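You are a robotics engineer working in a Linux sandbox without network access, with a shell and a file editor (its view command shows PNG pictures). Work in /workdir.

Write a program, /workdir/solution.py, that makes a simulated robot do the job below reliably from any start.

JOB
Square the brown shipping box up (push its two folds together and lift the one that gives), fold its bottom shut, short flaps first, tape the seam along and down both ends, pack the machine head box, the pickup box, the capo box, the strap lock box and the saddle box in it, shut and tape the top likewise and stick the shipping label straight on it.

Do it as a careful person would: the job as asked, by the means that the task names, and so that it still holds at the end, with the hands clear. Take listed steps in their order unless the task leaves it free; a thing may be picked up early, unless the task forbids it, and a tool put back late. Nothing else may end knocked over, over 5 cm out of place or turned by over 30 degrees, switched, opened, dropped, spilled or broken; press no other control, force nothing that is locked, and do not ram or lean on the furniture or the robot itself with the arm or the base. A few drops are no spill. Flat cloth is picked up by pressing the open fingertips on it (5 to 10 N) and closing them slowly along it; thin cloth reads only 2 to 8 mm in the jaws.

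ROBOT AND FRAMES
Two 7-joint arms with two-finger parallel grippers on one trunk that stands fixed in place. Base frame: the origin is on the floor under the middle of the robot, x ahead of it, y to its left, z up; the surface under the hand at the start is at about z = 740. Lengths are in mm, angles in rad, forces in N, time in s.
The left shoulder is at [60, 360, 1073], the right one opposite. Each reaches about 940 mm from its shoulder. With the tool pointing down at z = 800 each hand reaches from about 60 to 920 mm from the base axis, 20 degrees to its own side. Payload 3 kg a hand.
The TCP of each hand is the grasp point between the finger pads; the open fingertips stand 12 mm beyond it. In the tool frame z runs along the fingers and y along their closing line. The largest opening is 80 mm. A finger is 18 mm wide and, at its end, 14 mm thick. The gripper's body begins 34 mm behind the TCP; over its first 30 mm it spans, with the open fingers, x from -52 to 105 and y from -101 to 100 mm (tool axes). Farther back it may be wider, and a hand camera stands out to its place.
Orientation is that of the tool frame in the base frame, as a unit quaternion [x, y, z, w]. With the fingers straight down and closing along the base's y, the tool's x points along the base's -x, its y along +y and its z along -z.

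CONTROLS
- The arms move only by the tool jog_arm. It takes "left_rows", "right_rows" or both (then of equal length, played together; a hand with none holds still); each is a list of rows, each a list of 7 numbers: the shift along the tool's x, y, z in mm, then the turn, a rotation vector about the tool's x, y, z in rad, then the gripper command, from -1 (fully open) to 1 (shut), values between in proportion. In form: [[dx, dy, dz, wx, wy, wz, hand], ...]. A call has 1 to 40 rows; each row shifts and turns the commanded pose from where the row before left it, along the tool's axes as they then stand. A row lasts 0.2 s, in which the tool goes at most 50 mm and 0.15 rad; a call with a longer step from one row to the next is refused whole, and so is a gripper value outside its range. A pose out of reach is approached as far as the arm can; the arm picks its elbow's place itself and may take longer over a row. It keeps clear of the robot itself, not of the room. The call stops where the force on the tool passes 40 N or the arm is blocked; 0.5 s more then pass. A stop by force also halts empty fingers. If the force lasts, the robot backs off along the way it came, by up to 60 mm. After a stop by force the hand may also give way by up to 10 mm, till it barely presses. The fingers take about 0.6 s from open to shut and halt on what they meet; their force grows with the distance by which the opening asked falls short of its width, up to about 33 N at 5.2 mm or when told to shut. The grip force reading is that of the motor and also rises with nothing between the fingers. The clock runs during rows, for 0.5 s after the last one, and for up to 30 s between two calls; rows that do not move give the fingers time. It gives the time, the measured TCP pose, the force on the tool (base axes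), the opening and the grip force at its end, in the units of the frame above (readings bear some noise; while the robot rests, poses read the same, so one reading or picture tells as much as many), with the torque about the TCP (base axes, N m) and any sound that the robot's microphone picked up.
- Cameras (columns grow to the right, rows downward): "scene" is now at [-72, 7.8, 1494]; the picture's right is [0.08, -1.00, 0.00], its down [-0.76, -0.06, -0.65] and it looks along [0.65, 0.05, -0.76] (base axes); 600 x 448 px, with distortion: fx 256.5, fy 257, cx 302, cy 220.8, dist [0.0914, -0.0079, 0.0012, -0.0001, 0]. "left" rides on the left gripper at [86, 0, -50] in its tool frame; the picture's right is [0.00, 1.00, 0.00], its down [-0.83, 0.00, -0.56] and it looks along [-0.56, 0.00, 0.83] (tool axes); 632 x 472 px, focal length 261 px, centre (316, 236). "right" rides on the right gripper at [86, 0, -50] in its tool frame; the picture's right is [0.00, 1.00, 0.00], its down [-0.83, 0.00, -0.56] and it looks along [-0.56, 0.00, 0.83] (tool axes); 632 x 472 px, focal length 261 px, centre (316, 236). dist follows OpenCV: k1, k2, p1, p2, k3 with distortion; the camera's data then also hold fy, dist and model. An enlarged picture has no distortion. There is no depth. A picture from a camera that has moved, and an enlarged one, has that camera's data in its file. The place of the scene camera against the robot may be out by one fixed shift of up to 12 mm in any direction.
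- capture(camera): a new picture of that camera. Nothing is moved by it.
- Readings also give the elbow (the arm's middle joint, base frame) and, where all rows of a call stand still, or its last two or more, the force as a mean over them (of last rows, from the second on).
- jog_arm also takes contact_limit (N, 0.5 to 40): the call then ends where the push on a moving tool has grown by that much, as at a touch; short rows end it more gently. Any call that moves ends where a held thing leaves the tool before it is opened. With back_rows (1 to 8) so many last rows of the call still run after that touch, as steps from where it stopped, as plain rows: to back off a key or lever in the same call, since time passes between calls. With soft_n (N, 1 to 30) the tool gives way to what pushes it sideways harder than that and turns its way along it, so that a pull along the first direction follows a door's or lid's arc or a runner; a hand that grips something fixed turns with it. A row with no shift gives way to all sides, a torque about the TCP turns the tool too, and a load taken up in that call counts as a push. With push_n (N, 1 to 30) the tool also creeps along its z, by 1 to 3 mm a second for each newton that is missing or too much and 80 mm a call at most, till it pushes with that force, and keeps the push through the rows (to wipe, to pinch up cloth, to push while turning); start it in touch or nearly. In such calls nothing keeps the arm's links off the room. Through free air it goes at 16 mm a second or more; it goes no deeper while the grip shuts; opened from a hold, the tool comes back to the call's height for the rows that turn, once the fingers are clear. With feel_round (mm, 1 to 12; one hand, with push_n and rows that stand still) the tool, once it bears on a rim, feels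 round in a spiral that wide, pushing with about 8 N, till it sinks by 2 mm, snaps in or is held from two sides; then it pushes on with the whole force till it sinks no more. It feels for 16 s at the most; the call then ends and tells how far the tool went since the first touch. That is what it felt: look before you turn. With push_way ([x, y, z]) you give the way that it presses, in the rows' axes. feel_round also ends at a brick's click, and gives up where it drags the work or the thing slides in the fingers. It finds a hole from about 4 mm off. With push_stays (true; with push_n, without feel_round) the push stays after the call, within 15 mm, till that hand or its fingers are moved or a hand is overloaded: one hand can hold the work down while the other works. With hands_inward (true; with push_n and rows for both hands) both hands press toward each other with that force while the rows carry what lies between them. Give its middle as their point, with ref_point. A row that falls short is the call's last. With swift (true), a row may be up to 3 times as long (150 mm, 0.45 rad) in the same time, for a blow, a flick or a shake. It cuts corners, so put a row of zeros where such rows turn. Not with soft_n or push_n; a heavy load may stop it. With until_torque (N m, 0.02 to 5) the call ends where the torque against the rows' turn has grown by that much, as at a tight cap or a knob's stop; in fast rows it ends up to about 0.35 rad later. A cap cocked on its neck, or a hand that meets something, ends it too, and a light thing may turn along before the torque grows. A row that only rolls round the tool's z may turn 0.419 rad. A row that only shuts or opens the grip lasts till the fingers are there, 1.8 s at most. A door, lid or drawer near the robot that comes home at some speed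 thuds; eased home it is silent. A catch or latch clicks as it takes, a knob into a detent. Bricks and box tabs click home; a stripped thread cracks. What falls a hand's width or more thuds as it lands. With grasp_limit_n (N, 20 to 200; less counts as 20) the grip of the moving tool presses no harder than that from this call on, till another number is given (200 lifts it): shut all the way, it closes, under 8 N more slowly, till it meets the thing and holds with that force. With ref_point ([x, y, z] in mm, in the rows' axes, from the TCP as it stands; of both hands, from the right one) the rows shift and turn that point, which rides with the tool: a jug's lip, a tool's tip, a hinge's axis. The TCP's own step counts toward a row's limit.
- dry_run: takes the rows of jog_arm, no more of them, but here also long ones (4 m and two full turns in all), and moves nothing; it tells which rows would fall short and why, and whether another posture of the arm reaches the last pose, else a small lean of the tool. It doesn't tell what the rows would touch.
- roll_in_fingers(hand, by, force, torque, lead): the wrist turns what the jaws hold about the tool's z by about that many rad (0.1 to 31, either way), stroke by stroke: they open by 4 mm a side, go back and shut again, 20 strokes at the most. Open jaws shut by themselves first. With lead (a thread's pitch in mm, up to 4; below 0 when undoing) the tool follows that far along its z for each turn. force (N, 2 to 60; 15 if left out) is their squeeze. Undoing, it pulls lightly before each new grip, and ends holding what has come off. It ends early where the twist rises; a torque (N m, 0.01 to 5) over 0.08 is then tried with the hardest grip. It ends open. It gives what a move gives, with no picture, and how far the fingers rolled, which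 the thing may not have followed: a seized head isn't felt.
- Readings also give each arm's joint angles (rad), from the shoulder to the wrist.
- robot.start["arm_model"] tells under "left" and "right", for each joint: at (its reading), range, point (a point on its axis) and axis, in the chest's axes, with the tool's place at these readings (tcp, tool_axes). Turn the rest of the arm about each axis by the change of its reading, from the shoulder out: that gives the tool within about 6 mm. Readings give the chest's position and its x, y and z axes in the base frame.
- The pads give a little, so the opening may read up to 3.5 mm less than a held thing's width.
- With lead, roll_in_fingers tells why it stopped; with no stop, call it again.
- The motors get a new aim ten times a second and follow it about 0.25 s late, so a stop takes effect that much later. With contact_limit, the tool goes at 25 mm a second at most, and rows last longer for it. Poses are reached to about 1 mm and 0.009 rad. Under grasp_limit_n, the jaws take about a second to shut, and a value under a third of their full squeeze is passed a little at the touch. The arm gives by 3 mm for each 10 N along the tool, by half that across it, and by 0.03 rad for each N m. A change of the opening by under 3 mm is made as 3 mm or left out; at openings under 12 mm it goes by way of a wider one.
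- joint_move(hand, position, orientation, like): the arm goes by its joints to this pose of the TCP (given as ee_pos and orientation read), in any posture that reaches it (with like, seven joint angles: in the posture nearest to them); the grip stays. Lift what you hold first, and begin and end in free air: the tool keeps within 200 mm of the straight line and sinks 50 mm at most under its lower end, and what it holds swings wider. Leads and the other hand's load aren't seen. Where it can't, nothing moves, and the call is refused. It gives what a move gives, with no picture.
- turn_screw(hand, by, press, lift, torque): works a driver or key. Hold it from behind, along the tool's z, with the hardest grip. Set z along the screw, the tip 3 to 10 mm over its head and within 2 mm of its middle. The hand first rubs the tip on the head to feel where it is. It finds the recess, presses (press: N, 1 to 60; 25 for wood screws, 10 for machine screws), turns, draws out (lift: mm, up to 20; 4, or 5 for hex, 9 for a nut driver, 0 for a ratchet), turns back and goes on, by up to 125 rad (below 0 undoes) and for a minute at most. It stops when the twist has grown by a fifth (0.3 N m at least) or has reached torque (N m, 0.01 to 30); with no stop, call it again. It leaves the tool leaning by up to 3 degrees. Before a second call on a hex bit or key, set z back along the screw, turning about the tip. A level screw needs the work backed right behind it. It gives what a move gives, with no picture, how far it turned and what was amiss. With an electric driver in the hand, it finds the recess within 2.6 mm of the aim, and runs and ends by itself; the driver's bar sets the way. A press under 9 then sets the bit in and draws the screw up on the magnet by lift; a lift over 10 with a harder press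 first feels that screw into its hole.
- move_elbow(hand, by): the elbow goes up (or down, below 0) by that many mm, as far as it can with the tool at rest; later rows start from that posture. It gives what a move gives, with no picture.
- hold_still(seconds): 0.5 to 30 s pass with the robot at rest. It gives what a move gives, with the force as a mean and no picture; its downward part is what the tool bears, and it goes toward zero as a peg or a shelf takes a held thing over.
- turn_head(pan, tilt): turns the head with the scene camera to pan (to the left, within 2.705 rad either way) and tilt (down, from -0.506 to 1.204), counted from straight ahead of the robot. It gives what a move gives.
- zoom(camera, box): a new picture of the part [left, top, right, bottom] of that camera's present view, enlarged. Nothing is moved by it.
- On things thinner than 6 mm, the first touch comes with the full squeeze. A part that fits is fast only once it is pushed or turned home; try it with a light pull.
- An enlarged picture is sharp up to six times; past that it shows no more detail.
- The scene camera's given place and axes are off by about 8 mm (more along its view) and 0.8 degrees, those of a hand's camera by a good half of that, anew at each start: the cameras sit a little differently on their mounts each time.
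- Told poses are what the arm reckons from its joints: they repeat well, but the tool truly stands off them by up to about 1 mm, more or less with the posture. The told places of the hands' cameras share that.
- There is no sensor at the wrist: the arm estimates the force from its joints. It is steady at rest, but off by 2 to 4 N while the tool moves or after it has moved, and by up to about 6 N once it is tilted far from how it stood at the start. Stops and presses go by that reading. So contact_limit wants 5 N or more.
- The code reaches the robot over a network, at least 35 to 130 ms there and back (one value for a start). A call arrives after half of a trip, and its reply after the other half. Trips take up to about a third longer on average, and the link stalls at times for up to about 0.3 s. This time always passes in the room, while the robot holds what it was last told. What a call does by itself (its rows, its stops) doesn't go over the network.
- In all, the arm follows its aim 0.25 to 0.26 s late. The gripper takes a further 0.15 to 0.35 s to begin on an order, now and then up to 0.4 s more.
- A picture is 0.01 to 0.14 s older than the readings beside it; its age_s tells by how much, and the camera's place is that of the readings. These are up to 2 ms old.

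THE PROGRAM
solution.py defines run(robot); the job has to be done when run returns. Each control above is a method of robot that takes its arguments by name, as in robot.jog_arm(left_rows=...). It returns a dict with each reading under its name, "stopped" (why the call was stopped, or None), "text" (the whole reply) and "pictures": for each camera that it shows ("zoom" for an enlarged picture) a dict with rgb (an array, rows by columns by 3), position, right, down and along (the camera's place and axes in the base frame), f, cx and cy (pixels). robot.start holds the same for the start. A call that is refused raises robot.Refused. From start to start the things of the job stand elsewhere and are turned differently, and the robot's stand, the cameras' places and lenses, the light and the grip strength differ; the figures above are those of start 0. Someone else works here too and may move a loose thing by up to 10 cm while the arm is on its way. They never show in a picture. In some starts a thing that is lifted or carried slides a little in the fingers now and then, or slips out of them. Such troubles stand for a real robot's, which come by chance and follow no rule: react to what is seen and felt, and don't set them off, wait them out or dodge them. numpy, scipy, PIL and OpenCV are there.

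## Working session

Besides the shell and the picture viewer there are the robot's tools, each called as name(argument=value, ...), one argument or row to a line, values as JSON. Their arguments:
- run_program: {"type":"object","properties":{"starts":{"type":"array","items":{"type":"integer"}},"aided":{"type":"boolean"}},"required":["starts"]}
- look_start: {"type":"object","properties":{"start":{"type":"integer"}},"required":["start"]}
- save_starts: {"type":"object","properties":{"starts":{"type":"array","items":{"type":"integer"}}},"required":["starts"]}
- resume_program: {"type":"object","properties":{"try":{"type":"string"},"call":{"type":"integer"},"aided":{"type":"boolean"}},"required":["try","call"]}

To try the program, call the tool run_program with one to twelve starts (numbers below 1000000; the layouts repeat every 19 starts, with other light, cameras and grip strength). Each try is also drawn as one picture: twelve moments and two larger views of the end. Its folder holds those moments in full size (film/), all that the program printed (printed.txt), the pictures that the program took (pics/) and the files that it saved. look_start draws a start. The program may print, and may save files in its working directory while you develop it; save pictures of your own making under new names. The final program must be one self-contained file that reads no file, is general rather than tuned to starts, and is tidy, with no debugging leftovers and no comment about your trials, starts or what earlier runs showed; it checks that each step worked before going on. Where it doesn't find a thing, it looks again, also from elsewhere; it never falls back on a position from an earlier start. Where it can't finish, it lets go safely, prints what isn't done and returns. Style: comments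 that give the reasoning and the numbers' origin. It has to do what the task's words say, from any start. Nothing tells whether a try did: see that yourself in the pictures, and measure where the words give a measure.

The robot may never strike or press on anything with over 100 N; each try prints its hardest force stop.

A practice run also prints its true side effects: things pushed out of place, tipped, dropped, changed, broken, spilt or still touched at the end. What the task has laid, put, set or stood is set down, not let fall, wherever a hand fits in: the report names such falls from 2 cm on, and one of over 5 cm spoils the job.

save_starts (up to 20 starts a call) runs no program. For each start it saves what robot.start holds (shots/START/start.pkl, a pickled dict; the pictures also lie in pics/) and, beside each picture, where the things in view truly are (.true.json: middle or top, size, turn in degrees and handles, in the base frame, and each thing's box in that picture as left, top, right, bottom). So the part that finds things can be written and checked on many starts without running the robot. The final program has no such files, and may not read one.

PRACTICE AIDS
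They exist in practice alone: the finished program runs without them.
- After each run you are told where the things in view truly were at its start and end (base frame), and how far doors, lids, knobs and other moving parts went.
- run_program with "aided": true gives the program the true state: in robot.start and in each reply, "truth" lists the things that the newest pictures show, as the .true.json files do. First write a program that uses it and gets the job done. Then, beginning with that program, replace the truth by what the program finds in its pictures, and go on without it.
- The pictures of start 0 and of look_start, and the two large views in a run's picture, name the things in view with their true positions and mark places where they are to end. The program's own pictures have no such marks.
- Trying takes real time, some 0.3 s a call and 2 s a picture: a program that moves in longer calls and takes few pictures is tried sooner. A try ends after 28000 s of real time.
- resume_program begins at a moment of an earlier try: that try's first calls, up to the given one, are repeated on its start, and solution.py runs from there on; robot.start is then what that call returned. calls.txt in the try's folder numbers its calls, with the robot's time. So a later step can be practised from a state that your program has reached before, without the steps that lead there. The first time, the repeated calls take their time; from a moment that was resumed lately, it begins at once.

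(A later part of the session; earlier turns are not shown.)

```bash
cd /workdir; cat src/f_moves.py
```

```text
# ---------------------------------------------------------------- the hands' paths
# Each function gives a plan in the frame of the thing that is worked on. Its first phase is where
# the hands wait in free air while the thing is looked at once more.

TIP_EDGE = np.array([-FINGER_HALF_WIDTH, 0, TIP])   # the fingertips' edge on the side away from the camera
END, SIDE = HALF_LONG + BOARD, HALF_SHORT + BOARD    # the outer faces of the carton's walls


def both(pairs):
    return {"left": [pair[0] for pair in pairs], "right": [pair[1] for pair in pairs]}


def squaring(offset):
    """Pushes the flat carton's folds together and lifts the right one; offset is along the folds.

    The left fingers lean outwards so that their fold cannot climb, the right ones inwards so that
    theirs does. The pushes are overlaps: the arms give, and 15 mm in all make the 17 N that open it.
    """
    def pair(shear, left_push, right_push, up=0.0, shift=0.0):
        lean = np.interp(shear, [40, 90], [10, 40])
        # As the left wall rises it meets the corners of the left hand's block, and the carton shifts.
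        gap = max(0, BOARD * sin(shear - 6) - 0.5,
                  *((x * sin(shear) - z * cos(shear) + BOARD) / sin(shear) for x, z in ((36.8, 61), (32.9, 98))))
        shift = max(shift, gap)
        fold = (np.array([shift + 2 * HALF_LONG - right_push, offset, BOARD + up]) + 2 * HALF_SHORT * slope(shear)
                + BOARD * max(sin(lean), cos(shear - 90 - lean)) * slope(lean))
        return (tool_at((shift - gap + left_push, offset, 3.4 + up), frame(-slope(96), -X), TIP_EDGE),
                tool_at(fold, frame(-slope(90 + lean), slope(lean)), TIP_EDGE - 7 * Z))

    start = [(2, -2), (2, 0), (2, 2), (2, 4), (3, 4), (4, 4), (5, 4), (6, 4), (6, 6), (6, 8), (6, 9), (6, 9)]
    rise = [(a, np.interp(a, [6, 20, 45], [9, 3, 1.5])) for a in [*range(8, 20, 2), *range(20, 102, 3)]]
    # While the right finger bears down on it, the carton cannot slide back: it does so as it gets flat.
    back = [pair(a, 0, np.interp(a, [35, 45, 101], [-8, -1, -2]), shift=np.interp(a, [36, 65], [0, 42]))
            for a in range(96, 34, -4)]
    return [both([pair(2, -6, -6, 110)]), both([pair(2, -6, -6, 45)]), both([pair(2, -6, -6)]),
            both([pair(a, push, push) for a, push in start + rise]),
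            both(back + [(shifted(back[-1][0], 120 * Z), shifted(back[-1][1], 60 * Z + 20 * X))])]


def standing_up(shear, pitch, yaw, side):
    """Takes the lying carton by its upper long flap and stands it on its top flaps, where it lay.

    The hand is pitched where its body, 100 to either side, would otherwise meet the bench.
    """
    high = BOARD + 2 * HALF_SHORT * sin(shear)
    start = np.array([HALF_LONG + 2 * HALF_SHORT * cos(shear), -WALL / 2, high])
    end = np.array([HALF_LONG + 2 * HALF_SHORT * cos(shear), HALF_SHORT * sin(shear), BOTTOM_RIM + 0.5])
    # 20 mm deep on the flap, and towards the carton's centre of mass.
    grip = (np.array([-58 * cos(shear), 20 - FLAP, BOARD / 2]), rot(Z, yaw) @ frame(Y, side * X))

    def held(crease, angle):
        return compose((crease, rot(X, -angle)), grip)

    turned = []
    for angle in steps(pitch, 90, 12):
        share = (angle - pitch) / (90 - pitch)
        crease = start + (end - start) * share
        crease[2] = BOTTOM_RIM * sin(angle) + high * cos(angle) + 10   # the lowest edge just clears the bench
        turned.append(held(crease, angle))
    grasp, stood = held(start - 0.6 * pitch * Z, pitch), held(end, 90)
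    before = shifted(grasp, -55 * rot(Z, yaw) @ Y)
    return [{"right": poses} for poses in ([before], [grasp], turned, [stood], [shifted(stood, 70 * Z)])]


def overbending(rim, shear, beyond, goal, sides):
    """Holds the standing carton by both short flaps, racks it past square and sets it down square.

    The creases spring back by about half of what they were bent, so only that makes them rest square.
    """
    def pair(pose, angle, up):
        along = rot(Z, angle) @ X
        return [compose(pose, (end * (HALF_LONG * X + BOARD / 2 * np.cross(along, Z))
                               + (rim - BOARD + FLAP - 22 + up) * Z, frame(-Z, end * side * along)))
                for end, side in zip((-1, 1), sides)]

    racked = [pair(ORIGIN, angle, 6) for angle in steps(shear, beyond, 20)]
    racked += [pair(between(ORIGIN, goal, share), beyond + (90 - beyond) * share, 6) for share in steps(0, 1, 0.25)]
    return [both([pair(ORIGIN, shear, 90)]), both([pair(ORIGIN, shear, 0)]), both(racked),
            both([pair(goal, 90, 0)]), both([pair(goal, 90, 70)])]


def on_flap(crease, out, angle, along, off=BOARD):
    """A point of a flap folded in by angle: along from its crease, and off its inner face."""
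    return crease + along * (cos(angle) * Z - sin(angle) * out) + off * (cos(angle) * out + sin(angle) * Z)


def end_grip(rim, angle, side, back=0.0):
    """The right hand on the end of the near long flap, its fingers along the crease."""
    crease = np.array([HALF_LONG - 13, -HALF_SHORT, rim])
    way = on_flap(0, -Y, angle, 1, 0)
    R = frame(-cos(15) * X - sin(15) * way, side * way)
    return on_flap(crease, -Y, angle, 55, BOARD / 2) - back * R[:, 2], R


def folding_short(rim, side):
    """Folds both short flaps, then the near long one over them.

    The carton is too light to stand against a crease, so one hand always holds it: the left grips its
    flap while the right folds the other, whose body then stands before the long flaps' ends as a stop.
    """
    left_crease, right_crease = (np.array([end * HALF_LONG, 0, rim - BOARD]) for end in (-1, 1))
    # At this lean the left hand fits between the upright long flaps and leaves the near one room to fold.
    leaning = frame(-sin(24) * Y - cos(24) * Z, -Y)

    def left(x, height):
        return tool_at((x, 4, rim + height), leaning, TIP_EDGE)

    def hook(angle):   # with the inner face of one open finger
        x, _, z = on_flap(left_crease, -X, angle, 72)
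        return left(x + 40, z - rim)

    def push(angle, off=BOARD):   # at most 32 in from the crease, or the hand's body meets the long flaps
        R = frame(-slope(20), side * Z)
        point = on_flap(right_crease, X, angle, min(65, 32 / max(sin(angle), 0.1)), off)
        return tool_at(point, R, [-side * FINGER_HALF_WIDTH * np.sign(angle - 20.1), 0, TIP])

    over = -HALF_LONG - BOARD / 2
    return [{"left": [left(over, 150)], "right": [push(0, 60)]},
            {"left": [left(over, 52)], "right": [push(0, 12)]},
            {"right": [push(angle) for angle in steps(0, 92, 6)]},
            {"left": [hook(angle) for angle in steps(0, 48, 8)] + [left(-2, 20), left(0, -3)]},
            {"right": [shifted(push(92), 12 * Z), shifted(push(92), 30 * Z + 75 * X), end_grip(rim, 0, side, 55)]},
            {"right": [end_grip(rim, 0, side)]},
            {"right": [end_grip(rim, angle, side) for angle in steps(0, 58, 8)]},
            {"left": [left(0, 140)]}]


def holder(rim, x, y, height, outward=-X, lean=30):
    """The left hand's open fingers on the shut flaps; it leans outward, away from the tape gun."""
    R = frame(-sin(lean) * outward - cos(lean) * Z, outward)
    return tool_at((x, y, rim + BOARD + height), R, TIP_EDGE * [-1, 1, 1])


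def folding_long(rim, side):
    """Hooks the far long flap while the right hand holds the near one, then takes over both.

    The hook starts near the holding hand, where it twists the carton least, and slides to the
    end where the taping finishes, so that its camera hangs beyond the flaps.
    """
    def hook(angle, off=BOARD, up=0.0):
        _, y, z = on_flap(np.array([0, HALF_SHORT, rim]), Y, angle, 70, off)
        return holder(rim, np.interp(angle, [15, 43], [20, -66]), y - 40, z - rim - BOARD + up)

    return [{"left": [hook(0, 22, 50)], "right": [end_grip(rim, 58, side)]}, {"left": [hook(0, 22)]},
            {"left": [hook(angle) for angle in steps(0, 43, 8)] + [holder(rim, -66, 0, 26)]},
            {"right": [end_grip(rim, 58, side, 55)]},
            {"left": [holder(rim, -66, 0, 4)]}]


def holding_aside(rim, x, lean):
    """Once the tape has caught both flaps, the left hand holds the carton from the far side of the gun's way."""
    return [{"left": poses} for poses in ([holder(rim, x, 100, 60, Y, lean)], [holder(rim, x, 66, 4, Y, lean)])]


# The hand on the gun's handle. The pads alone cannot bear the gun's nose; at this pitch the handle's
# end comes to lie under the hand's block.
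GUN_GRIP = (np.array([-188.5, 33.0, -4.0]), rot(Y, -26) @ frame(-Z, X))
GUN_BALLS = ((0, 0, 0, 30), (-105.5, 59, 0, 62), (-46, 25, 0, 38), (-236, 33, 0, 20), (-281, 33, 0, 20))
HANDLE_WIDTH = 22.0


WALL_GIVE, TOP_GIVE = 7.0, 4.0   # how far arm and grip give when the roller presses on a wall and on the top


def taping(rim, grip, felt):
    """Runs the gun up the carton's right end, along the seam and down its left end, and cuts the tape.

    felt shifts the gun's path to where touch has found the carton. The roller goes round the edges with
    a few mm to spare, as it would jam on the boards' steps. rake is the nose's lead over the handle.
    """
    high = rim + BOARD

    def gun(point, rake, part=np.zeros(3)):
        return compose(tool_at(point + felt, rot(Y, rake) @ np.column_stack([-Z, X, -Y]), part), grip)

    def edge(end, angle, out, rake):
        return gun(np.array([end * END, 0, high]) + (ROLLER + out) * slope(angle), rake)

    def wall(end, down, out, rake):
        return gun(np.array([end * (END + ROLLER + out), 0, high - down]), rake)

    def seam(x, out, rake):
        return gun(np.array([x, 0, high + ROLLER + out]), rake)

    def cut(rake, out):
        return gun(np.array([-END - out, 0, high - 43]), rake, BLADE)

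    return [{"right": [wall(1, 62, 40, 20)]},
            {"right": [wall(1, 62, 6, 20)]},
            {"right": [wall(1, 5, -WALL_GIVE, 20), edge(1, 20, -3, 17), edge(1, 45, 2, 12), edge(1, 70, 4, 8),
                       edge(1, 90, 4, 5), seam(END - 14, 4, -4)]},
            {"right": [seam(END - 60, -TOP_GIVE, -4)]},
            {"right": [seam(0, -TOP_GIVE, -20), seam(15 - END, -TOP_GIVE, -35)]},
            {"right": [seam(4 - END, -TOP_GIVE, -40), edge(-1, 110, 0, -42), edge(-1, 135, 2, -45),
                       edge(-1, 160, 2, -48), wall(-1, 9, 3, -50)]},
            {"right": [wall(-1, 68, -WALL_GIVE, -50)]},
            {"right": [cut(rake, -3) for rake in (-42, -35)]},
            {"right": [cut(-35, 50)]}]


def fetching_gun(grip):
    return [{"right": [shifted(grip, up * Z)]} for up in (130, 40, 0, 140)]


def flipping(yaw):
    """Clamps the carton's long walls between the open fingertips and turns it end over end.

    The hands close at yaw to the carton, where both arms reach, and it swings into line between them.
    The fingertips only have friction within 8 degrees of square to the wall. They clamp as near the open
    end as the hands' cameras allow, so that the wrists are still clear of the bench when it is over.
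    """
    low, high = 109.0, BOTTOM_RIM + BOARD
    askew = (SIDE + 56 * abs(sin(yaw))) / cos(yaw) - SIDE   # the open fingertips reach 56 to either side

    def pair(angle, gap, up):
        roll, pitch = rot(Y, angle), 7 * cos(angle) * abs(cos(angle))
        centre = (END * sin(angle) + max(low * cos(angle), (low - high) * cos(angle)) + up) * Z
        return [compose(spot((0, 0, 0), yaw),
                        tool_at(centre + out * (SIDE + gap + FINGER_HALF_WIDTH * abs(sin(pitch))),
                                roll @ frame(-cos(pitch) * out - sin(pitch) * Z, -Z), TIP * Z)) for out in (Y, -Y)]

    return [both([pair(0, askew + 22, 70)]), both([pair(0, askew + 10, 0)]), both([pair(0, -5, 0)]),
            both([pair(angle, -5, 10) for angle in steps(0, 180, 8)]), both([pair(180, -5, -1)]),
            both([pair(180, 10, -1), pair(180, 22, 50)])]


def goods_grip(name, side, pitch=0.0):
    """The hand across a small box's width, at most 45 from the end that will face the carton's wall.

    The TCP is level with its top: only so shallow a grip keeps the wrist above the carton's flaps.
    """
    length, _, height, _ = GOODS[name]
    return (np.array([side * min(0, 45 - length / 2), 0, height - abs(pitch) / 8]),
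            rot(Y, pitch) @ frame(-Z, side * X))


def picking(hand, grip, yaw=0.0):
    """Comes down on a small box, or sets it down. At a yaw, the box swings into line as the jaws shut."""
    p, R = grip[0], rot(Z, yaw) @ grip[1]
    return [{hand: [(p + by, R)]} for by in (70 * Z - 40 * R[:, 2], 30 * Z, 0 * Z, 60 * Z)]


def stowing(name, hand, end, floor, side, lean):
    """Lowers a small box into the carton: onto the pile in the middle, or towards one end (end = +-1).

    The hand only fits in with its body along the seam, and then has 11 mm of play that way, and more as
    it leans. So it leans to set a box down off the middle, leans the other way to get the shut fingers
    behind it, and shoves it to the end by opening them.
    """
    _, width, height, _ = GOODS[name]

    def at(lean, z, x=None):
        x = np.sign(lean) * 11 + 0.75 * lean if x is None else x
        return np.array([x, -28 * side, z]), frame(-slope(90 + lean), side * Y)

    down = floor + height * cos(lean) + width / 2 * sin(lean)
    above = TOP_RIM + FLAP + height + 20
    phases = [[at(end * lean, z)] for z in (above, down + 12, down - 5)]
    if end:
        over, low, back = floor + height + TIP + 12, floor + height - 2, -end * (22 - lean)
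        phases += [[at(end * lean, over), at(0, over), at(back, over)],
                   [at(back, low + 4), at(0, low, -end * 11)], [at(0, low, end * 5)]]
    return [{hand: poses} for poses in phases + [[at(0, above)]]]


def fingertips(point, pitch, way=X, side=1):
    """The hand pointing along way, pitched down, with its fingers one over the other."""
    return tool_at(point, frame(cos(pitch) * way - sin(pitch) * Z, side * np.cross(Z, way)), TIP * Z)


def peeling(side):
    """Pinches the label's free end and peels it up and forward off the feeder.

    At 60 degrees the hand's body clears the bench. The jaws shut where the end comes to be
    as it bends up about the feeder's edge.
    """
    edge = (STRIP - LABEL_HALF[0]) * X
    under, pinch = fingertips(edge - 14 * X, 60, side=side), fingertips(edge + 13 * slope(120), 60, side=side)
    off = [fingertips(edge + peeled * X + (peeled + 14) * slope(180 - angle), 60, side=side)
           for peeled, angle in ((5, 55), (30, 55), (60, 60), (90, 60))]
    return [{"right": poses} for poses in ([shifted(under, 70 * Z - 40 * X)], [shifted(under, -40 * X), under],
                                           [pinch], off + [shifted(off[-1], 60 * Z)])]


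def laying(way, side):
    """Sets the hanging label's far edge on the carton and lowers it strip by strip, drawing back along -way."""
    top = (TOP_RIM + BOARD + 0.4) * Z

    def held(angles, pitch, up=0.0):
        bend = top + LABEL_HALF[0] * way + up * Z - sum(STRIP * (cos(a) * way - sin(a) * Z) for a in angles)
        return fingertips(bend - 13 * (cos(pitch) * way - sin(pitch) * Z), pitch, way, side)

    hanging = (56, 59, 60)
    laid = [held(hanging, 50), held((52, 42, 30), 55), held((45, 25, 0), 60), held((30, 0, 0), 62), held((14, 0, 0), 65)]
    away = [shifted(laid[-1], by) for by in (-8 * way - 3 * Z, -35 * way + 3 * Z, -45 * way + 70 * Z)]
    return [{"right": poses} for poses in ([held(hanging, 50, 70)], [held(hanging, 50, 8)], laid, away)]


def dabbing(way, side):
    """Presses each strip of the label down with the open fingertips."""
    def at(strip, up):
        return tool_at(strip * STRIP * way + (TOP_RIM + BOARD + up) * Z, frame(-Z, side * way), TIP * Z)

    dabs = [at(strip, up) for strip in (1.5, 0.5, -0.5, -1.5) for up in (8, -3, -3, 8)]
    return [{"right": [at(1.5, 70)]}, {"right": dabs[:1]}, {"right": dabs}, {"right": [at(-1.5, 70)]}]
```

```bash
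cd /workdir; cat src/g_job.py
```

```text
# ---------------------------------------------------------------- the job

# Both arms reach the carton's ends and the gun's whole run only near this place, and with the seam
# about at the heading that best_heading gives. The clamp that turns it over needs a flatter one.
BEST_PLACE = np.array([515.0, 45.0, TABLE])
FLIP_HEADINGS = (-34, -38, -30, -26, -22)
HOLDS = ((0, 40), (-40, 40), (40, 40), (0, 30), (0, 55))   # where, and at what lean, the carton is held aside


def best_heading(point):
    return -46 - 0.09 * (point[0] - BEST_PLACE[0])


def grid(middle, reach):
    """Points on the bench round a middle, 20 apart."""
    return [middle + [x, y, 0] for x in steps(-reach, reach, 20) for y in steps(-reach, reach, 20)]


def folding(rim, side):
    """The short flaps' plan, with the right hand's way out after the long ones."""
    return folding_short(rim, side) + [{"right": [end_grip(rim, 58, side, 55)]}]


def taping_held(rim, grip, felt, hold):
    phases = taping(rim, grip, felt)
    return phases[:4] + holding_aside(rim, *hold) + phases[4:]


class Job:
    """The steps of the job. Each looks again just before it touches, and checks what it has done."""

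    def __init__(self, robot):
        self.rig = Rig(robot)
        self.sight = Sight(self.rig)
        self.things = self.rig.room.things
        self.shear = 2.0

    def where(self, name):
        return self.things[name][0]

    def expect(self, name, pose=None, solids=None):
        """Notes what a step should have made of a thing; the next look starts from that."""
        self.things[name] = (pose or self.where(name), solids or self.things[name][1])

    def carry(self, hand, grip=None, balls=()):
        """Tells the planner what a hand holds: balls in the frame in which the tool's pose is grip."""
        self.rig.planner.arms[hand].load = [(*local(grip, ball[:3]), ball[3]) for ball in balls]

    def approach(self, name, plan, keys, jaws, **terms):
        """Brings the hands before a thing for the best of the plans plan(*key), and looks at it from there.

        If the thing has been moved meanwhile, this starts over. Returns the key and the phases.
        """
        for _ in range(4):
            before = self.where(name)
            key = self.rig.ready({key: within(before, plan(*key)) for key in keys}, jaws, [name], **terms)
            self.sight.look(name)
            shift, turn = apart(before, self.where(name))
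            if shift < 15 and turn < 6:
                return key, within(self.where(name), plan(*key))
        raise Failed(f"the {name} does not stay in its place")

    def reserve_at(self, pose, rim):
        """The least that the arms would have to spare in shutting the carton there, and in turning it over."""
        rig, saved = self.rig, dict(self.things)

        def best(plans, jaws):
            return rig.select({k: within(pose, plan) for k, plan in enumerate(plans)}, jaws, [CARTON])[0]

        self.expect(CARTON, pose, standing_carton(rim))
        reserve = best([folding(rim, side) for side in (-1, 1)], {"left": 50, "right": 0})
        self.expect(CARTON, pose, standing_carton(rim, upper=SHUT))
        if reserve > -1 and rim == BOTTOM_RIM:
            reserve = min(reserve, best([flipping(goal - heading(pose[1][:, 0])) for goal in FLIP_HEADINGS],
                                        {"left": 80, "right": 80}))
        if reserve > -1:
            del self.things[TAPE_GUN]
            self.carry("right", GUN_GRIP, GUN_BALLS)
            reserve = min(reserve, best([taping_held(rim, GUN_GRIP, np.zeros(3), hold) for hold in HOLDS],
                                        {"left": 80, "right": HANDLE_WIDTH}))
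            self.carry("right")
        self.things.update(saved)
        return reserve

    def work_place(self, rim):
        """A free place for the carton at which the arms can shut it."""
        ranked = []
        for point in grid(BEST_PLACE, 120):
            for turn in (0, -5, 5):
                pose = spot(point, best_heading(point) + turn)
                space = self.rig.room.space(pose, (END, SIDE), [CARTON])
                if space > 25:   # the carton's corners sweep that much when it is turned; a hand wants 80
                    ranked.append((np.linalg.norm(point - BEST_PLACE) + 3 * abs(turn) + max(0, 80 - space), pose))
        best = (-1, None)
        for _, pose in sorted(ranked, key=lambda r: r[0])[:40]:
            best = max(best, (self.reserve_at(pose, rim), pose), key=lambda b: b[0])
            if best[0] > 0.2:
                break
        if best[1] is None:
            raise Failed("there is no free place at which the arms can shut the carton")
        return best[1]

    # ---- the carton

    def open_carton(self):
        rig = self.rig
        _, (over, near, down, push, away) = self.approach(
            CARTON, squaring, [(0,), (-25,), (25,)], {"left": 40, "right": 10})
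        rig.move(chain([over, near]))
        rig.move(down, contact_limit=12)
        rig.move(push)
        rig.move(away)
        self.shear = self.sight.look(CARTON, lying_carton, 30.0)
        if self.shear < 15:
            raise Failed(f"the carton's walls only opened by {self.shear:.0f} degrees")

    def stand_bottom_up(self):
        rig = self.rig
        keys = [(pitch, yaw, side) for pitch in (20, 30) for yaw, side in ((0, 1), (0, -1), (20, 1), (-20, -1))]
        _, (before, grasp, turned, stood, away) = self.approach(
            CARTON, lambda *key: standing_up(self.shear, *key), keys, {"right": 60})
        rig.move(chain([before, grasp]), step=25)
        if not rig.take({"right": BOARD}):
            raise Failed("the flap is not in the fingers")
        rig.move(turned, step=20, turn=0.08)
        rig.move(stood, step=5)
        rig.grip({"right": 30})
        rig.move(away)
        self.expect(CARTON, compose(self.where(CARTON), spot((HALF_LONG + HALF_SHORT * cos(self.shear), 0, 0))))
        self.shear = self.sight.look(CARTON, lambda shear: standing_carton(BOTTOM_RIM, shear), self.shear)

    def set_square(self, rim, beyond):
        rig, work = self.rig, self.work_place(rim)
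        _, (over, down, racked, stood, away) = self.approach(
            CARTON, lambda *sides: overbending(rim, self.shear, beyond, compose(inverse(self.where(CARTON)), work), sides),
            [(1, 1), (1, -1), (-1, 1), (-1, -1)], {"left": 50, "right": 50})
        rig.move(chain([over, down]), step=25)
        if not rig.take({"left": BOARD, "right": BOARD}):
            raise Failed("the short flaps are not in the fingers")
        rig.move(racked, step=20, turn=0.1)
        rig.move(stood)
        rig.grip({"left": 40, "right": 40})
        rig.move(away)
        self.expect(CARTON, work)
        self.shear = self.sight.look(CARTON, lambda shear: standing_carton(rim, shear), 90.0)

    def fold_flaps(self, rim):
        """Shuts the upper end, short flaps first; the left hand stays on it."""
        rig = self.rig
        (side,), (over, down, push, hook, across, inward, roll, lift, _) = self.approach(
            CARTON, lambda side: folding(rim, side), [(-1,), (1,)], {"left": 50, "right": 0})
        rig.move(chain([over, down]), step=25)
        if not rig.take({"left": BOARD}):
            raise Failed("the short flap is not in the fingers")
        rig.move(push, step=8)
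        rig.grip({"left": 80})
        rig.move(hook, step=10)
        rig.move(across, step=25, jaws={"right": 40})
        rig.move(inward, step=15)
        if not rig.take({"right": BOARD}):
            raise Failed("the long flap is not in the fingers")
        rig.move(roll, step=10, turn=0.06)
        rig.move(lift, step=25)
        self.expect(CARTON, solids=standing_carton(rim, upper=(85, 0)))
        phases = within(self.where(CARTON), folding_long(rim, side))
        rig.ready({0: phases}, {}, [CARTON], stay=["right"])
        _, down, hook, leave, flat = phases
        rig.move(down, step=20)
        rig.move(hook, step=8)
        rig.grip({"right": 12})
        rig.move(leave, step=15)
        rig.move(flat, step=8)
        rig.press("left", -Z, 18, 20)
        self.expect(CARTON, solids=standing_carton(rim, upper=SHUT))

    def turn_over(self):
        rig = self.rig
        now = heading(self.where(CARTON)[1][:, 0])
        (yaw,), (over, near, clamp, turned, down, away) = self.approach(
            CARTON, flipping, [(goal - now,) for goal in FLIP_HEADINGS], {"left": 80, "right": 80})
        rig.move(chain([over, near]), step=20)
        rig.move(clamp, step=4)
        rig.move(turned, step=20, turn=0.1)
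        rig.move(down, step=5)
        rig.move(away, step=10)
        self.expect(CARTON, compose(self.where(CARTON), spot((0, 0, 0), yaw)), standing_carton(TOP_RIM))
        self.shear = 90.0
        self.sight.look(CARTON)

    # ---- the tape

    def take_gun(self):
        rig = self.rig
        _, (over, near, down, lift) = self.approach(TAPE_GUN, lambda: fetching_gun(GUN_GRIP), [()], {"right": 50},
                                                    stay=["left"])
        rig.move(chain([over, near]))
        rig.move(down, contact_limit=12)
        if not rig.take({"right": HANDLE_WIDTH}):
            raise Failed("the tape gun is not in the fingers")
        self.gun_place = self.things.pop(TAPE_GUN)[0]
        self.carry("right", GUN_GRIP, GUN_BALLS)
        rig.move(lift, step=20)

    def put_gun_back(self, grip):
        rig = self.rig
        over, near, down, lift = phases = within(self.gun_place, fetching_gun(grip))
        rig.ready({0: phases}, {})
        rig.move(near, step=25)
        rig.move(down, step=8)
        rig.grip({"right": 50})
        self.carry("right")
        self.things[TAPE_GUN] = (self.gun_place, GUN)
        rig.move(lift)

    def tape_seam(self, rim):
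        rig = self.rig
        self.take_gun()
        felt = np.zeros(3)
        hold, _ = self.approach(CARTON, lambda *hold: taping_held(rim, GUN_GRIP, felt, hold), HOLDS, {})
        carton, grip = self.where(CARTON), self.sight.held(TAPE_GUN, "right", GUN, GUN_GRIP)

        def go(phase, step):
            rig.move(within(carton, taping(rim, grip, felt))[phase], step=step, turn=0.08)

        def feel(way, force, expected):
            felt[:] += (rig.press("right", carton[1] @ way, force, expected + 10) - expected) * way

        go(1, 10)
        feel(-X, 4.5, 6 + WALL_GIVE)
        go(2, 5)
        feel(-Z, 10, 4 + TOP_GIVE)
        go(3, 6)
        rig.move({"left": [shifted(rig.aim["left"], 45 * Z)]}, step=25)
        plans = {key: within(carton, taping_held(rim, grip, felt, key))[4:] for key in (hold, *HOLDS)}
        for phases in plans.values():
            phases[0]["right"] = [rig.aim["right"]]
        over, down, *_ = plans[rig.ready(plans, {}, [CARTON], stay=["right"])]
        rig.move(down, step=25)
        rig.press("left", -Z, 16, 20)
        go(4, 10)
        go(5, 4)
        feel(X, 3.5, 3 + WALL_GIVE)
        go(6, 4)
        go(7, 4)
        go(8, 8)
        rig.move({"left": over["left"]})
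        self.put_gun_back(grip)

    # ---- the goods

    def pick(self, name):
        """Takes a small box up, with the hand upright if it can be. Returns the hand, its grip and its pitch."""
        rig, (length, width, height, _) = self.rig, GOODS[name]
        keys = [(hand, side, pitch, yaw) for pitch in (0, 15, -15, 30, -30, 45, -45) for yaw in (0, 22, -22)
                for hand in HANDS for side in (1, -1)]
        (hand, side, pitch, yaw), (over, near, down, lift) = self.approach(
            name, lambda hand, side, pitch, yaw: picking(hand, goods_grip(name, side, pitch), yaw), keys,
            {hand: min(80, width + 30) for hand in HANDS})
        rig.move(chain([over, near]))
        rig.move(down, contact_limit=8)
        if not rig.take({hand: width}, 20):
            raise Failed(f"the {name} is not in the fingers")
        del self.things[name]
        grip = goods_grip(name, side, pitch)
        self.carry(hand, grip, [(x, 0, height / 2, 32) for x in (25 - length / 2, 0, length / 2 - 25)])
        rig.move(lift, step=25)
        return hand, grip, pitch

    def set_down(self, name, hand, grip):
        """Puts the held box at a free place where the hand can take it upright."""
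        rig, (length, width, _, _) = self.rig, GOODS[name]
        now = compose(rig.aim[hand], inverse(grip))
        handy = np.array([550, 300 if hand == "left" else -100, TABLE])
        places = [spot(point, heading(now[1][:, 0]) + turn) for point in grid(handy, 200) for turn in (0, 45, -45)]
        places = sorted(places, key=lambda pose: np.linalg.norm(pose[0] - handy) / 4
                        - min(100, rig.room.space(pose, (length / 2, width / 2), [])))[:60]
        upright = picking(hand, goods_grip(name, np.sign(grip[1][0, 0])))
        key = rig.ready({k: within(pose, picking(hand, grip) + upright[:3]) for k, pose in enumerate(places)}, {})
        _, near, down, lift = within(places[key], picking(hand, grip))
        rig.move(near, step=25)
        rig.move(down, step=4, contact_limit=6, may_stop=True)
        rig.grip({hand: width + 20})
        self.carry(hand)
        rig.move(lift, step=25)
        self.things[name] = (places[key], goods_solids(name))

    def pack(self, name, end, floor):
        rig, width = self.rig, GOODS[name][1]
        hand, grip, pitch = self.pick(name)
        if pitch:   # only an upright hand fits into the carton
            self.set_down(name, hand, grip)
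            hand, grip, pitch = self.pick(name)
        keys = [(side, lean) for lean in ((11, 6, 16) if end else (0,)) for side in (1, -1)]
        _, (over, near, down, *shove, away) = self.approach(
            CARTON, lambda *key: stowing(name, hand, end, floor, *key), keys, {})
        rig.move(chain([over, near]), step=15)
        rig.move(down, step=4, contact_limit=5, may_stop=True)
        rig.grip({hand: width + 10})
        self.carry(hand)
        if end:
            rig.move(shove[0], step=15)
            rig.grip({hand: 0})
            rig.move(shove[1], step=6)
            rig.grip({hand: 80})
            rig.move(shove[2], step=6)
            rig.grip({hand: 50})
        rig.move(away, step=25)

    # ---- the label

    def stick_label(self):
        rig = self.rig
        _, (over, under, pinch, peel) = self.approach(SHIPPING_LABEL, peeling, [(1,), (-1,)], {"right": 40})
        rig.move(chain([over, under]), step=20)
        rig.move(pinch, step=4, jaws={"right": 20})
        rig.grip({"right": 0})
        rig.move(peel, step=5)
        self.expect(SHIPPING_LABEL, solids=LABEL[1:])
        self.carry("right", ORIGIN, [(0, 0, 60, 55), (0, 0, 95, 50)])
        keys = [(yaw, side) for yaw in (0, 180, 90, -90) for side in (1, -1)]
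        (yaw, _), (over, near, laid, away) = self.approach(
            CARTON, lambda yaw, side: laying(rot(Z, yaw) @ X, side), keys, {})
        rig.move(chain([over, near]), step=15)
        rig.move(laid, step=4, turn=0.05)
        rig.grip({"right": 20})
        self.carry("right")
        rig.move(away, step=6)
        _, (over, near, dabs, away) = self.approach(
            CARTON, lambda side: dabbing(rot(Z, yaw) @ X, side), [(1,), (-1,)], {"right": 40})
        rig.move(chain([over, near]))
        rig.move(dabs, step=12)
        rig.move(away)

    def steps(self):
        """The job as (what is done, method, arguments)."""
        # The two large boxes go to the carton's ends, on its short flaps; the others are piled up between them.
        packing, pile = [], BOARD
        for name, end in zip(GOODS, (-1, 1, 0, 0, 0)):
            packing.append((f"pack the {name}", self.pack, name, end, 2 * BOARD if end else pile))
            pile += 0 if end else GOODS[name][2]
        return [("find the things", self.sight.survey),
                ("open the flat carton", self.open_carton),
                ("stand it bottom up", self.stand_bottom_up),
                ("set it square", self.set_square, BOTTOM_RIM, 134),
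                ("fold its bottom shut", self.fold_flaps, BOTTOM_RIM),
                ("tape its bottom", self.tape_seam, BOTTOM_RIM),
                ("turn it over", self.turn_over),
                ("set it back in its place", self.set_square, TOP_RIM, 90),
                *packing,
                ("fold its top shut", self.fold_flaps, TOP_RIM),
                ("tape its top", self.tape_seam, TOP_RIM),
                ("stick the label on", self.stick_label)]
```

```bash
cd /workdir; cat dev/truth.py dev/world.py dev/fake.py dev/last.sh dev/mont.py
```

```text
# ---- development: aided harness
import copy, sys
FROM = None      # (run folder, step) to resume from
UNTIL = 99
SAVE = True
TRUTH = {}
def tline():
    out = []
    for n, t in TRUTH.items():
        if n == 'brown shipping box': out.append('BOX %s y%s t%s' % (t['centre'], t['yaw'], t['tilt']))
        elif n.startswith('brown shipping box ') and 'now' in t and 'back wall' not in n and abs(t['now']) > 1.5: out.append(''.join(w[0] for w in n.split()[3:]) + ':%g' % t['now'])
    return ' '.join(sorted(out))
class Spy:
    def __init__(s, robot, n=0): s.robot = robot; s.start = robot.start; s.Refused = robot.Refused; s.n = n; s.last = robot.start
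    def __getattr__(s, name):
        f = getattr(s.robot, name)
        def call(**kw):
            try: r = f(**kw)
            except s.Refused as e:
                s.n += 1; print('   REFUSED', name, str(e)[:200]); raise
            s.n += 1
            for t in r.get('truth', []): TRUTH[t['name']] = t
            if 'left_joint angles' in r:
                s.last = r
                extra = [l for l in r['text'].split('\n') if not (l.split(':')[0] in r and l.startswith(('left', 'right', 'clock', 'chest', 'head', 'stops so far')))]
                if extra: print('   NOTE #%d' % s.n, name, [e[:200] for e in extra])
                if name == 'joint_move':
                    d = np.abs(np.array(r[kw['hand'] + '_joint angles']) - kw['like']).max()
                    if d > 0.1: print('   posture off by %.2f' % d)
            return r
        return call
def plain(x):
    if isinstance(x, Solid): return {'__solid': dict(x.__dict__)}
    if isinstance(x, dict): return {k: plain(v) for k, v in x.items()}
    if isinstance(x, (list, tuple)): return type(x)(plain(v) for v in x)
    return x
def rich(x):
    if isinstance(x, dict) and '__solid' in x: s = Solid.__new__(Solid); s.__dict__.update(x['__solid']); return s
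    if isinstance(x, dict): return {k: rich(v) for k, v in x.items()}
    if isinstance(x, (list, tuple)): return type(x)(rich(v) for v in x)
    return x
def true_carton(pose, shear, lying):
    """(pose, shear) of the carton by the truth, in the frame nearest to the expected one"""
    t = TRUTH.get('brown shipping box'); w = TRUTH.get('brown shipping box left wall', {}).get('now'); b = TRUTH.get('brown shipping box back wall', {}).get('now')
    if w is None and b is not None: w = 180 - b
    if t is None: return None
    if lying: return compose(spot([*t['centre'][:2], TABLE], t['yaw']), spot((-115, 0, 0))), w or shear
    h = heading(pose[1][:, 0]); yaw = h + wrap(t['yaw'] - h, 180); R = rot(Z, yaw)
    s = shear if w is None else min((w, 180 - w), key=lambda a: abs(a - shear) + (0 if a == w else 0.01))
    if w is not None and abs(w - 90) < 15: s = w if (t['centre'][2] > 830) else 180 - w
    c = np.array([*t['centre'][:2], TABLE]); d = R @ (HALF_SHORT * rot(Z, s) @ X + BOARD / 2 * Y)
    return (min((c + d, c - d), key=lambda p: np.linalg.norm(p - pose[0])), R), s
COUNT = [0]
def record(sight, kind, name, pics, **more):
    g = sight.rig; COUNT[0] += 1
    if not SAVE: return
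    pics = {c: dict(p, rgb=cv2.imencode('.png', np.ascontiguousarray(p['rgb']))[1].tobytes()) for c, p in pics.items() if p is not None}
    pickle.dump(plain(dict(kind=kind, name=name, pics=pics, things=dict(sight.things), truth=dict(TRUTH), reply={k: v for k, v in g.reply.items() if k not in ('pictures', 'truth', 'arm_model')}, call=g.robot.n, load={h: g.planner.arms[h].load for h in HANDS}, **more)), open('look_%04d.pkl' % g.robot.n, 'wb'))
def aided_look(s, name, shape=None, value=None, **kw):
    pose, solids = s.things[name]; solids = shape(value) if shape else solids; TRUTH.clear()
    pics = {c: s.picture(c, corners(pose, solids)) for c in ('scene', 'left', 'right')}
    if name == CARTON:
        lying = corners(pose, solids)[:, 2].max() < TABLE + 100 and s.job.shear < 60
        got = true_carton(pose, value or s.job.shear, lying); new = got and got[0]
        if got and shape: value = got[1]; solids = shape(value)
    else: new = true_pose(name, TRUTH)
    record(s, 'look', name, pics, true=new, solids=solids, value=value)
    if new is None: print('   look', name, 'NOT IN TRUTH'); return value
    if name in GOODS: new = min((new, compose(new, spot((0, 0, 0), 180))), key=lambda p: apart(p, pose)[1])
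    print('   look #%d %s moved %s %.1f' % (s.rig.robot.n, name, local(pose, new[0])[:2], wrap(heading(new[1][:, 0]) - heading(pose[1][:, 0]))), tline() if name == CARTON else '')
    s.things[name] = (new, solids); return value
def aided_held(s, name, hand, solids, grip):
    TRUTH.clear(); pose = compose(s.rig.pose(hand), inverse(grip))
    pics = {c: s.picture(c, corners(pose, solids)) for c in ('scene', 'left', 'right')}
    record(s, 'held', name, pics, hand=hand, grip=grip, solids=solids)
    t = TRUTH.get('red tape gun' if name == TAPE_GUN else name)
    if t: print('   held', name, 'centre off', local(pose, t['centre']) - ([-141.5, 50.5, 0] if name == TAPE_GUN else solids[0].pose[0]), [local(pose, h) for h in t.get('handles', [])])
    return grip
def aided_survey(s):
    fill_room(s.rig.room, LAYOUT)
    for h in HANDS: s.rig.park(h)
    record(s, 'survey', None, {'scene': s.rig.robot.capture(camera='scene')['pictures']['scene']})
def aid():
    Sight.look, Sight.held, Sight.survey = aided_look, aided_held, aided_survey
def which_layout(start):
    return min(range(19), key=lambda n: np.linalg.norm(np.array(pickle.load(open('/workdir/shots/%d/start.pkl' % n, 'rb'))['right_ee_pos']) - start['right_ee_pos']))
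_move = Rig.move; TRACE = [True]; PEEK = [False]
def peek(g, tag=''):
    TRUTH.clear(); g.robot.capture(camera='scene'); print('      peek #%d' % g.robot.n, tag, tline())
def traced(g, paths, *a, **k):
    try: return _move(g, paths, *a, **k)
    finally:
        if TRACE[0]:
            fr = sys._getframe(1); tag = fr.f_code.co_name
            while fr.f_code.co_name in ('grip', 'take', 'press', 'go', 'feel', 'ready', '<genexpr>'): fr = fr.f_back
            r = g.reply; src = SOURCE[fr.f_lineno - 1].strip().replace('rig.', '')[:34]
            print('  %4.0f #%d %-34s' % (r['clock'], g.robot.n, src), ' | '.join('%s F%s d%s w%.1f' % (h[0], g.force(h), g.pose(h)[0] - g.aim[h][0], g.opening(h)) for h in HANDS if h in paths or np.linalg.norm(g.force(h)) > 5))
            if PEEK[0] and tag not in ('press', 'grip'): peek(g)
Rig.move = traced
_select = Rig.select
def told(g, plans, *a, **k):
    r = _select(g, plans, *a, **k)
    if sys._getframe(1).f_code.co_name == 'ready': print('   plan', r[1], '%.1f' % r[0])
    return r
Rig.select = told
SOURCE = open('solution.py').read().split('\n') if os.path.exists('solution.py') else []
def state(job):
    g = job.rig
    return plain(dict(n=g.robot.n, things=dict(job.things), wall=g.room.wall, front=g.room.front, aim=g.aim, jaws=g.jaws, load={h: g.planner.arms[h].load for h in HANDS}, layout=LAYOUT,
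                      job={k: v for k, v in job.__dict__.items() if k not in ('rig', 'sight', 'things')}, sight={k: v for k, v in job.sight.__dict__.items() if k not in ('rig', 'things', 'job')},
                      start={k: v for k, v in g.robot.start.items() if k != 'truth'}, reply={k: v for k, v in g.reply.items() if k not in ('pictures', 'truth')}))
def make(robot):
    global LAYOUT
    spy = Spy(robot); first = 0
    if FROM:
        st = rich(pickle.load(open(glob.glob('/workdir/runs/%03d_*/**/step_%02d.pkl' % FROM, recursive=True)[0], 'rb'))); first = FROM[1]; LAYOUT = st['layout']
        spy.start = st['start']; spy.n = st['n']
    else: LAYOUT = which_layout(robot.start)
    job = Job(spy); job.sight.job = job; g = job.rig
    if FROM:
        job.things.update(st['things']); g.room.wall, g.room.front, g.aim, g.jaws, g.reply = st['wall'], st['front'], st['aim'], st['jaws'], st['reply']
        for h in HANDS: g.planner.arms[h].load = st['load'][h]; g.planner.arms[h].opening = g.opening(h)
        job.__dict__.update(st['job']); job.sight.__dict__.update(st['sight'])
        print('resumed at clock', robot.start.get('clock'), 'saved', g.reply['clock'])
    return job, first
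def before(job, i): pass
def run(robot):
    job, first = make(robot); t0 = time.time()
    for i, (what, step, *arguments) in enumerate(job.steps()):
        if i < first: continue
        pickle.dump(state(job), open('step_%02d.pkl' % i, 'wb'))
        if i > UNTIL: break
        print('== step %d at call %d, clock %.0f, real %.0f: %s' % (i, job.rig.robot.n, job.rig.reply['clock'], time.time() - t0, what)); before(job, i)
        try: step(*arguments)
        except (Failed, robot.Refused) as e: print('FAILED', e); break
    peek(job.rig, 'end')
# ---- development: rough truth of each layout
import json, glob, pickle, os, time
np.set_printoptions(precision=1, suppress=True, linewidth=170)
WALLS = {2: 620., 16: 590., 1: 560., 5: 555.}
GUNS = {1: (455, -235, -2), 16: (692, -232, -15.6)}
LEAF = {0: (870, 100, -90), 1: (773, 213, -107), 2: (870, 210, -90), 3: (890, 140, -90), 4: (870, 140, -90), 5: (890, 230, -90), 6: (900, 140, -90), 7: (870, 110, -90), 8: (790, 100, -90), 9: (770, 170, -85), 10: (870, 160, -90), 11: (780, 90, -97), 12: (782, 99, -75), 13: (930, 340, -90), 14: (885, 120, -90), 15: (860, 155, -90), 16: (1030, 200, -80), 17: (820, 190, -90), 18: (990, 130, -90)}
def layout_things(n):
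    out = {}
    for f in sorted(glob.glob('/workdir/shots/%d/pics/*.true.json' % n)):
        for t in json.load(open(f))['things']: out.setdefault(t['name'], t)
    return out
def true_pose(name, T):
    if name in GOODS and name in T: return spot([*T[name]['centre'][:2], TABLE], T[name]['yaw'])
    if name == TAPE_GUN and 'red tape gun' in T: t = T['red tape gun']; return compose(spot(t['centre'], t['yaw']), spot((141.5, -50.5, 0)))
    if name == SHIPPING_LABEL and 'shipping label' in T: t = T['shipping label']; return spot(t['centre'], t['yaw'] + 90)
def fill_room(room, n):
    T = layout_things(n); room.wall = (np.array([0, WALLS.get(n, 545.), 0]), -Y)
    if n in GUNS: T['red tape gun'] = {'centre': [*GUNS[n][:2], 769.], 'yaw': GUNS[n][2]}
    for name in GOODS: room.things[name] = (true_pose(name, T), goods_solids(name))
    room.things[TAPE_GUN] = (true_pose(TAPE_GUN, T), GUN); room.things[SHIPPING_LABEL] = (true_pose(SHIPPING_LABEL, T), LABEL)
    t = T['brown shipping box']; room.things[CARTON] = (compose(spot([*t['centre'][:2], TABLE], t['yaw']), spot((-115, 0, 0))), lying_carton(2.))
    room.things[LEAFLET] = (spot([*LEAF[n][:2], TABLE], LEAF[n][2]), LEAFLET_BOARD)
    room.front = (np.array([place(room.things[CARTON][0], [201, 0, 0])[0] - 150, 0, 0]), X)
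def why(rig, phases, touch=(), stay=(), jaws=None, log=print, shared=None):
    P = rig.planner; paths = chain(phases); now = {h: q if h in stay or h in paths else PARKED[h] for h, q in rig.joints().items()}
    for h in HANDS: P.arms[h].opening = (jaws or {}).get(h, rig.opening(h))
    ends = np.cumsum([len(next(iter(p.values()))) for p in phases]); ph = lambda leg: int(np.searchsorted(ends, leg))
    dense, legs = densify({h: [p[0]] + list(p) for h, p in paths.items()}, 30, 0.12); best = {}
    for h in paths:
        arm = P.arms[h]; Q = now[h][None] if h in stay else arm.postures(dense[h][0], now[h], P.rng)
        if not len(Q): log('     %s first pose unreachable %s' % (h, dense[h][0][0])); continue
        T, res = arm.follow(Q, dense[h]); cl = np.array([P.clearance(h, t, touch).min() for t in T])
        i = int(np.argmax(np.minimum(res, cl / ARM_GAP - 1))); t = T[i]; c, r, link = arm.balls(t); k = int(np.argmin(P.clearance(h, t, touch)))
        bonus = 15. * (link >= 7); parts = {}
        def note(n, gp, ok): gp = np.where(ok, gp + bonus, 999); parts[n] = (gp.min(), link[gp.argmin()])
        note('bench', c[k, :, 2] - TABLE - r, (link >= 2) & (link < 8)); note('wall', (c[k] - rig.room.wall[0]) @ rig.room.wall[1] - r, link >= 2)
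        for n, (pose, solids) in rig.room.things.items(): note(n, np.min([s.gaps(local(pose, c[k])) for s in solids], axis=0) - r, (link >= 2) & ((link < 5) | (n not in touch)))
        n = min(parts, key=parts.get); m = np.minimum(t - arm.low, arm.high - t); j = np.unravel_index(m.argmin(), m.shape)
        log('     %s res %.1f (j%d %.2f ph%d) clear %.0f ph%d [%s %.0f link%d] q0 %s' % (h[0], res[i], j[1] + 1, m.min(), ph(legs[j[0]]), cl[i], ph(legs[k]), n, *parts[n], np.round(t[0], 1)))
        joins = next(k for k, p in enumerate(phases) if h in p); t = t.copy(); t[[ph(l) < joins for l in legs]] = now[h]; best[h] = t
    m = ball_gap(*[x for h in HANDS for x in P.shape(h, best.get(h, np.tile(now[h], (len(legs), 1))), True)]); m[[ph(l) >= (shared or 99) for l in legs]] = 999; k = int(m.argmin())
    B = [P.arms[h].balls(best.get(h, np.tile(now[h], (len(legs), 1)))[k:k + 1]) for h in HANDS]; D = np.linalg.norm(B[0][0][0][:, None] - B[1][0][0], axis=2) - B[0][1][:, None] - B[1][1]; a, b = np.unravel_index(D.argmin(), D.shape)
    log('     mutual %.0f ph%d links %d %d at %s' % (m.min(), ph(legs[k]), B[0][2][a], B[1][2][b], B[0][0][0][a].round()))
    if os.environ.get('DRAW'): draw(rig, {h: best.get(h, np.tile(now[h], (len(legs), 1)))[k] for h in HANDS})
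def draw(rig, q, out='/tmp/m.png'):
    S = 0.5; tiles = []
    for a, b, o in ((-Y, -X, (640, 1000)), (X, -Z, (150, 1600))):
        im = np.full((560, 620, 3), 255, np.uint8); px = lambda p: (int((p @ a + o[0]) * S), int((p @ b + o[1]) * S))
        for name, (pose, solids) in rig.room.things.items():
            for s in solids:
                pts = place(compose(pose, s.pose), np.array([[i, j, k] for i in (-1, 1) for j in (-1, 1) for k in (-1, 1)]) * s.half); cv2.polylines(im, [cv2.convexHull(np.array([px(p) for p in pts]))], True, (120, 120, 120))
        for h, col in (('left', (200, 0, 0)), ('right', (0, 0, 200))):
            c, r, link = rig.planner.arms[h].balls(q[h][None])
            for p, rr in zip(c[0], r): cv2.circle(im, px(p), int(rr * S), col)
        tiles.append(im)
    cv2.imwrite(out, np.hstack(tiles))
"""offline kinematic check: python3 dev/fake.py layouts [first_step last_step] [-v]"""
import sys, glob, os
os.environ['OMP_NUM_THREADS'] = os.environ['OPENBLAS_NUM_THREADS'] = '1'
for f in sorted(glob.glob('/workdir/src/*.py')) + ['/workdir/dev/world.py']: exec(compile(open(f).read(), f, 'exec'))
class Fake:
    class Refused(Exception): pass
    def __init__(s, n):
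        s.start = pickle.load(open('/workdir/shots/%d/start.pkl' % n, 'rb')); s.n = n; s.clock = 0
        s.arms = {h: Arm(s.start['arm_model'][h], np.array(s.start['chest position'])) for h in HANDS}
        s.q = {h: np.array(s.start[h + '_joint angles']) for h in HANDS}; s.w = {h: 80. for h in HANDS}; s.inhand = {h: 0 for h in HANDS}
        s.aim = {h: s.arms[h].pose(s.q[h]) for h in HANDS}; s.start = dict(s.start, **s.reply())
    def reply(s):
        r = {'stopped': None, 'clock': s.clock, 'text': ''}
        for h in HANDS:
            p, R = s.arms[h].pose(s.q[h]); r.update({h + '_ee_pos': p, h + '_orientation': Rotation.from_matrix(R).as_quat(), h + '_contact_force': np.zeros(3), h + '_grip_width': s.w[h], h + '_joint angles': s.q[h]})
        return r
    def jog_arm(s, **kw):
        t = 0
        for h in HANDS:
            poses = []
            for row in kw.get(h + '_rows', []):
                s.aim[h] = compose(s.aim[h], (np.array(row[:3]), Rotation.from_rotvec(row[3:6]).as_matrix())); poses.append(s.aim[h]); s.w[h] = max((1 - row[6]) * 40, s.inhand[h])
                if s.w[h] > s.inhand[h]: s.inhand[h] = 0
            if poses: s.q[h] = s.arms[h].follow(s.q[h][None], poses)[0][0, -1]; t = max(t, sum(max(0.2, np.linalg.norm(r[:3]) / 25 * ('contact_limit' in kw)) for r in kw[h + '_rows']))
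        s.clock += t + 0.6; return s.reply()
    def joint_move(s, hand, position, orientation, like):
        s.clock += 1 + 1.5 * np.abs(s.q[hand] - like).max(); s.aim[hand] = (np.array(position), Rotation.from_quat(orientation).as_matrix())
        s.q[hand] = s.arms[hand].follow(np.array(like)[None], [s.aim[hand]])[0][0, -1]; return s.reply()
    def hold_still(s, seconds): s.clock += seconds; return s.reply()
def _take(g, widths, squeeze=200):
    g.robot.inhand.update(widths); g.grip({h: 0 for h in widths}); return True
def _press(g, hand, way, force, most):
    gone = most - 10; g.move({hand: [shifted(g.aim[hand], gone * way)]}); g.robot.clock += 5; return gone
Rig.take, Rig.press = _take, _press
def _look(s, name, shape=None, value=None, **kw):
    if shape: s.things[name] = (s.things[name][0], shape(value))
    return value
Sight.survey = lambda s: (fill_room(s.rig.room, s.rig.robot.n), [s.rig.park(h) for h in HANDS]); Sight.look = _look; Sight.held = lambda s, name, hand, solids, grip: grip
LOG = []; _choose = Planner.choose; _select = Rig.select; VERB = '-v' in sys.argv
def choose(P, *a, **k): r = _choose(P, *a, **k); P.spares.append(r[0]); return r
def select(g, plans, jaws, touch=(), stay=()):
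    g.planner.spares = []; sp, key, tracks = _select(g, plans, jaws, touch=touch, stay=stay)
    if QUIET: return sp, key, tracks
    if tracks is None: LOG.append('NONE')
    elif sp < 0.2 or len(g.planner.spares) > 1: LOG.append('%.1f%s' % (sp, ('#%d' % list(plans).index(key)) * (len(plans) > 1)))
    if sp < 0 and VERB:
        for k in ([key] if tracks is not None else list(plans)[:4]): LOG.append('\n   %s' % (k,)); why(g, plans[k], touch, stay, jaws, lambda x: LOG.append('\n' + x))
        LOG.append('\n')
    return sp, key, tracks
QUIET = []; _wp = Job.work_place; _ra = Job.reserve_at
def reserve_at(j, pose, rim): r = _ra(j, pose, rim); QUIET.append(r); return r
def work_place(j, rim):
    QUIET.append(-9)
    try: p = _wp(j, rim); LOG.append('W(%d,%d,%d)n%d:%.1f' % (*p[0][:2], heading(p[1][:, 0]), len(QUIET) - 1, max(QUIET))); return p
    finally: QUIET.clear()
Job.work_place, Job.reserve_at = work_place, reserve_at
Planner.choose, Rig.select, Planner.spares = choose, select, []
if __name__ == '__main__':
    args = [a for a in sys.argv[1:] if a[0] != '-']
    for a in sys.argv[1:]:
        if a.startswith('-x'): exec(a[2:])
    for n in (range(19) if args[0] == 'all' else eval('[%s]' % args[0])):
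        t0 = time.time(); robot = Fake(n); job = Job(robot); out = []
        for i, (what, method, *a) in enumerate(job.steps()):
            if len(args) > 1 and i > int(args[1]): break
            LOG.clear()
            try: method(*a)
            except Failed as e: out.append('[%d %s FAILED %s]' % (i, ' '.join(LOG), e)); break
            if LOG: out.append('[%d %s]' % (i, ' '.join(LOG)))
        print('L%d' % n, ' '.join(out), 'clock %.0f cpu %.0f' % (robot.clock, time.time() - t0), flush=True)
#!/bin/bash
# last.sh N cols scale [pattern]: montage of the last N pictures of the latest run
d=$(ls -d /workdir/runs/* | tail -n 1); python3 /workdir/dev/mont.py /tmp/m.png $2 $3 $(ls $d/pics/*${4}*.png | sort -V | tail -n $1)
import sys
from PIL import Image, ImageDraw
# usage: mont.py out cols scale [-r] files...
out, cols, sc = sys.argv[1], int(sys.argv[2]), float(sys.argv[3]); fs = sys.argv[4:]
r = '-r' in fs; fs = [f for f in fs if f != '-r']
ims = [Image.open(f).convert('RGB') for f in fs]
w = int(max(i.width for i in ims) * sc); h = int(max(i.height for i in ims) * sc)
W = Image.new('RGB', (w * cols, h * ((len(ims) + cols - 1) // cols)))
for k, (f, i) in enumerate(zip(fs, ims)):
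    if r: i = i.rotate(180)
    i = i.resize((int(i.width * sc), int(i.height * sc)), Image.LANCZOS)
    ImageDraw.Draw(i).text((3, 3), f.split('/')[-1], fill=(255, 255, 0))
    W.paste(i, ((k % cols) * w, (k // cols) * h))
W.save(out)
```

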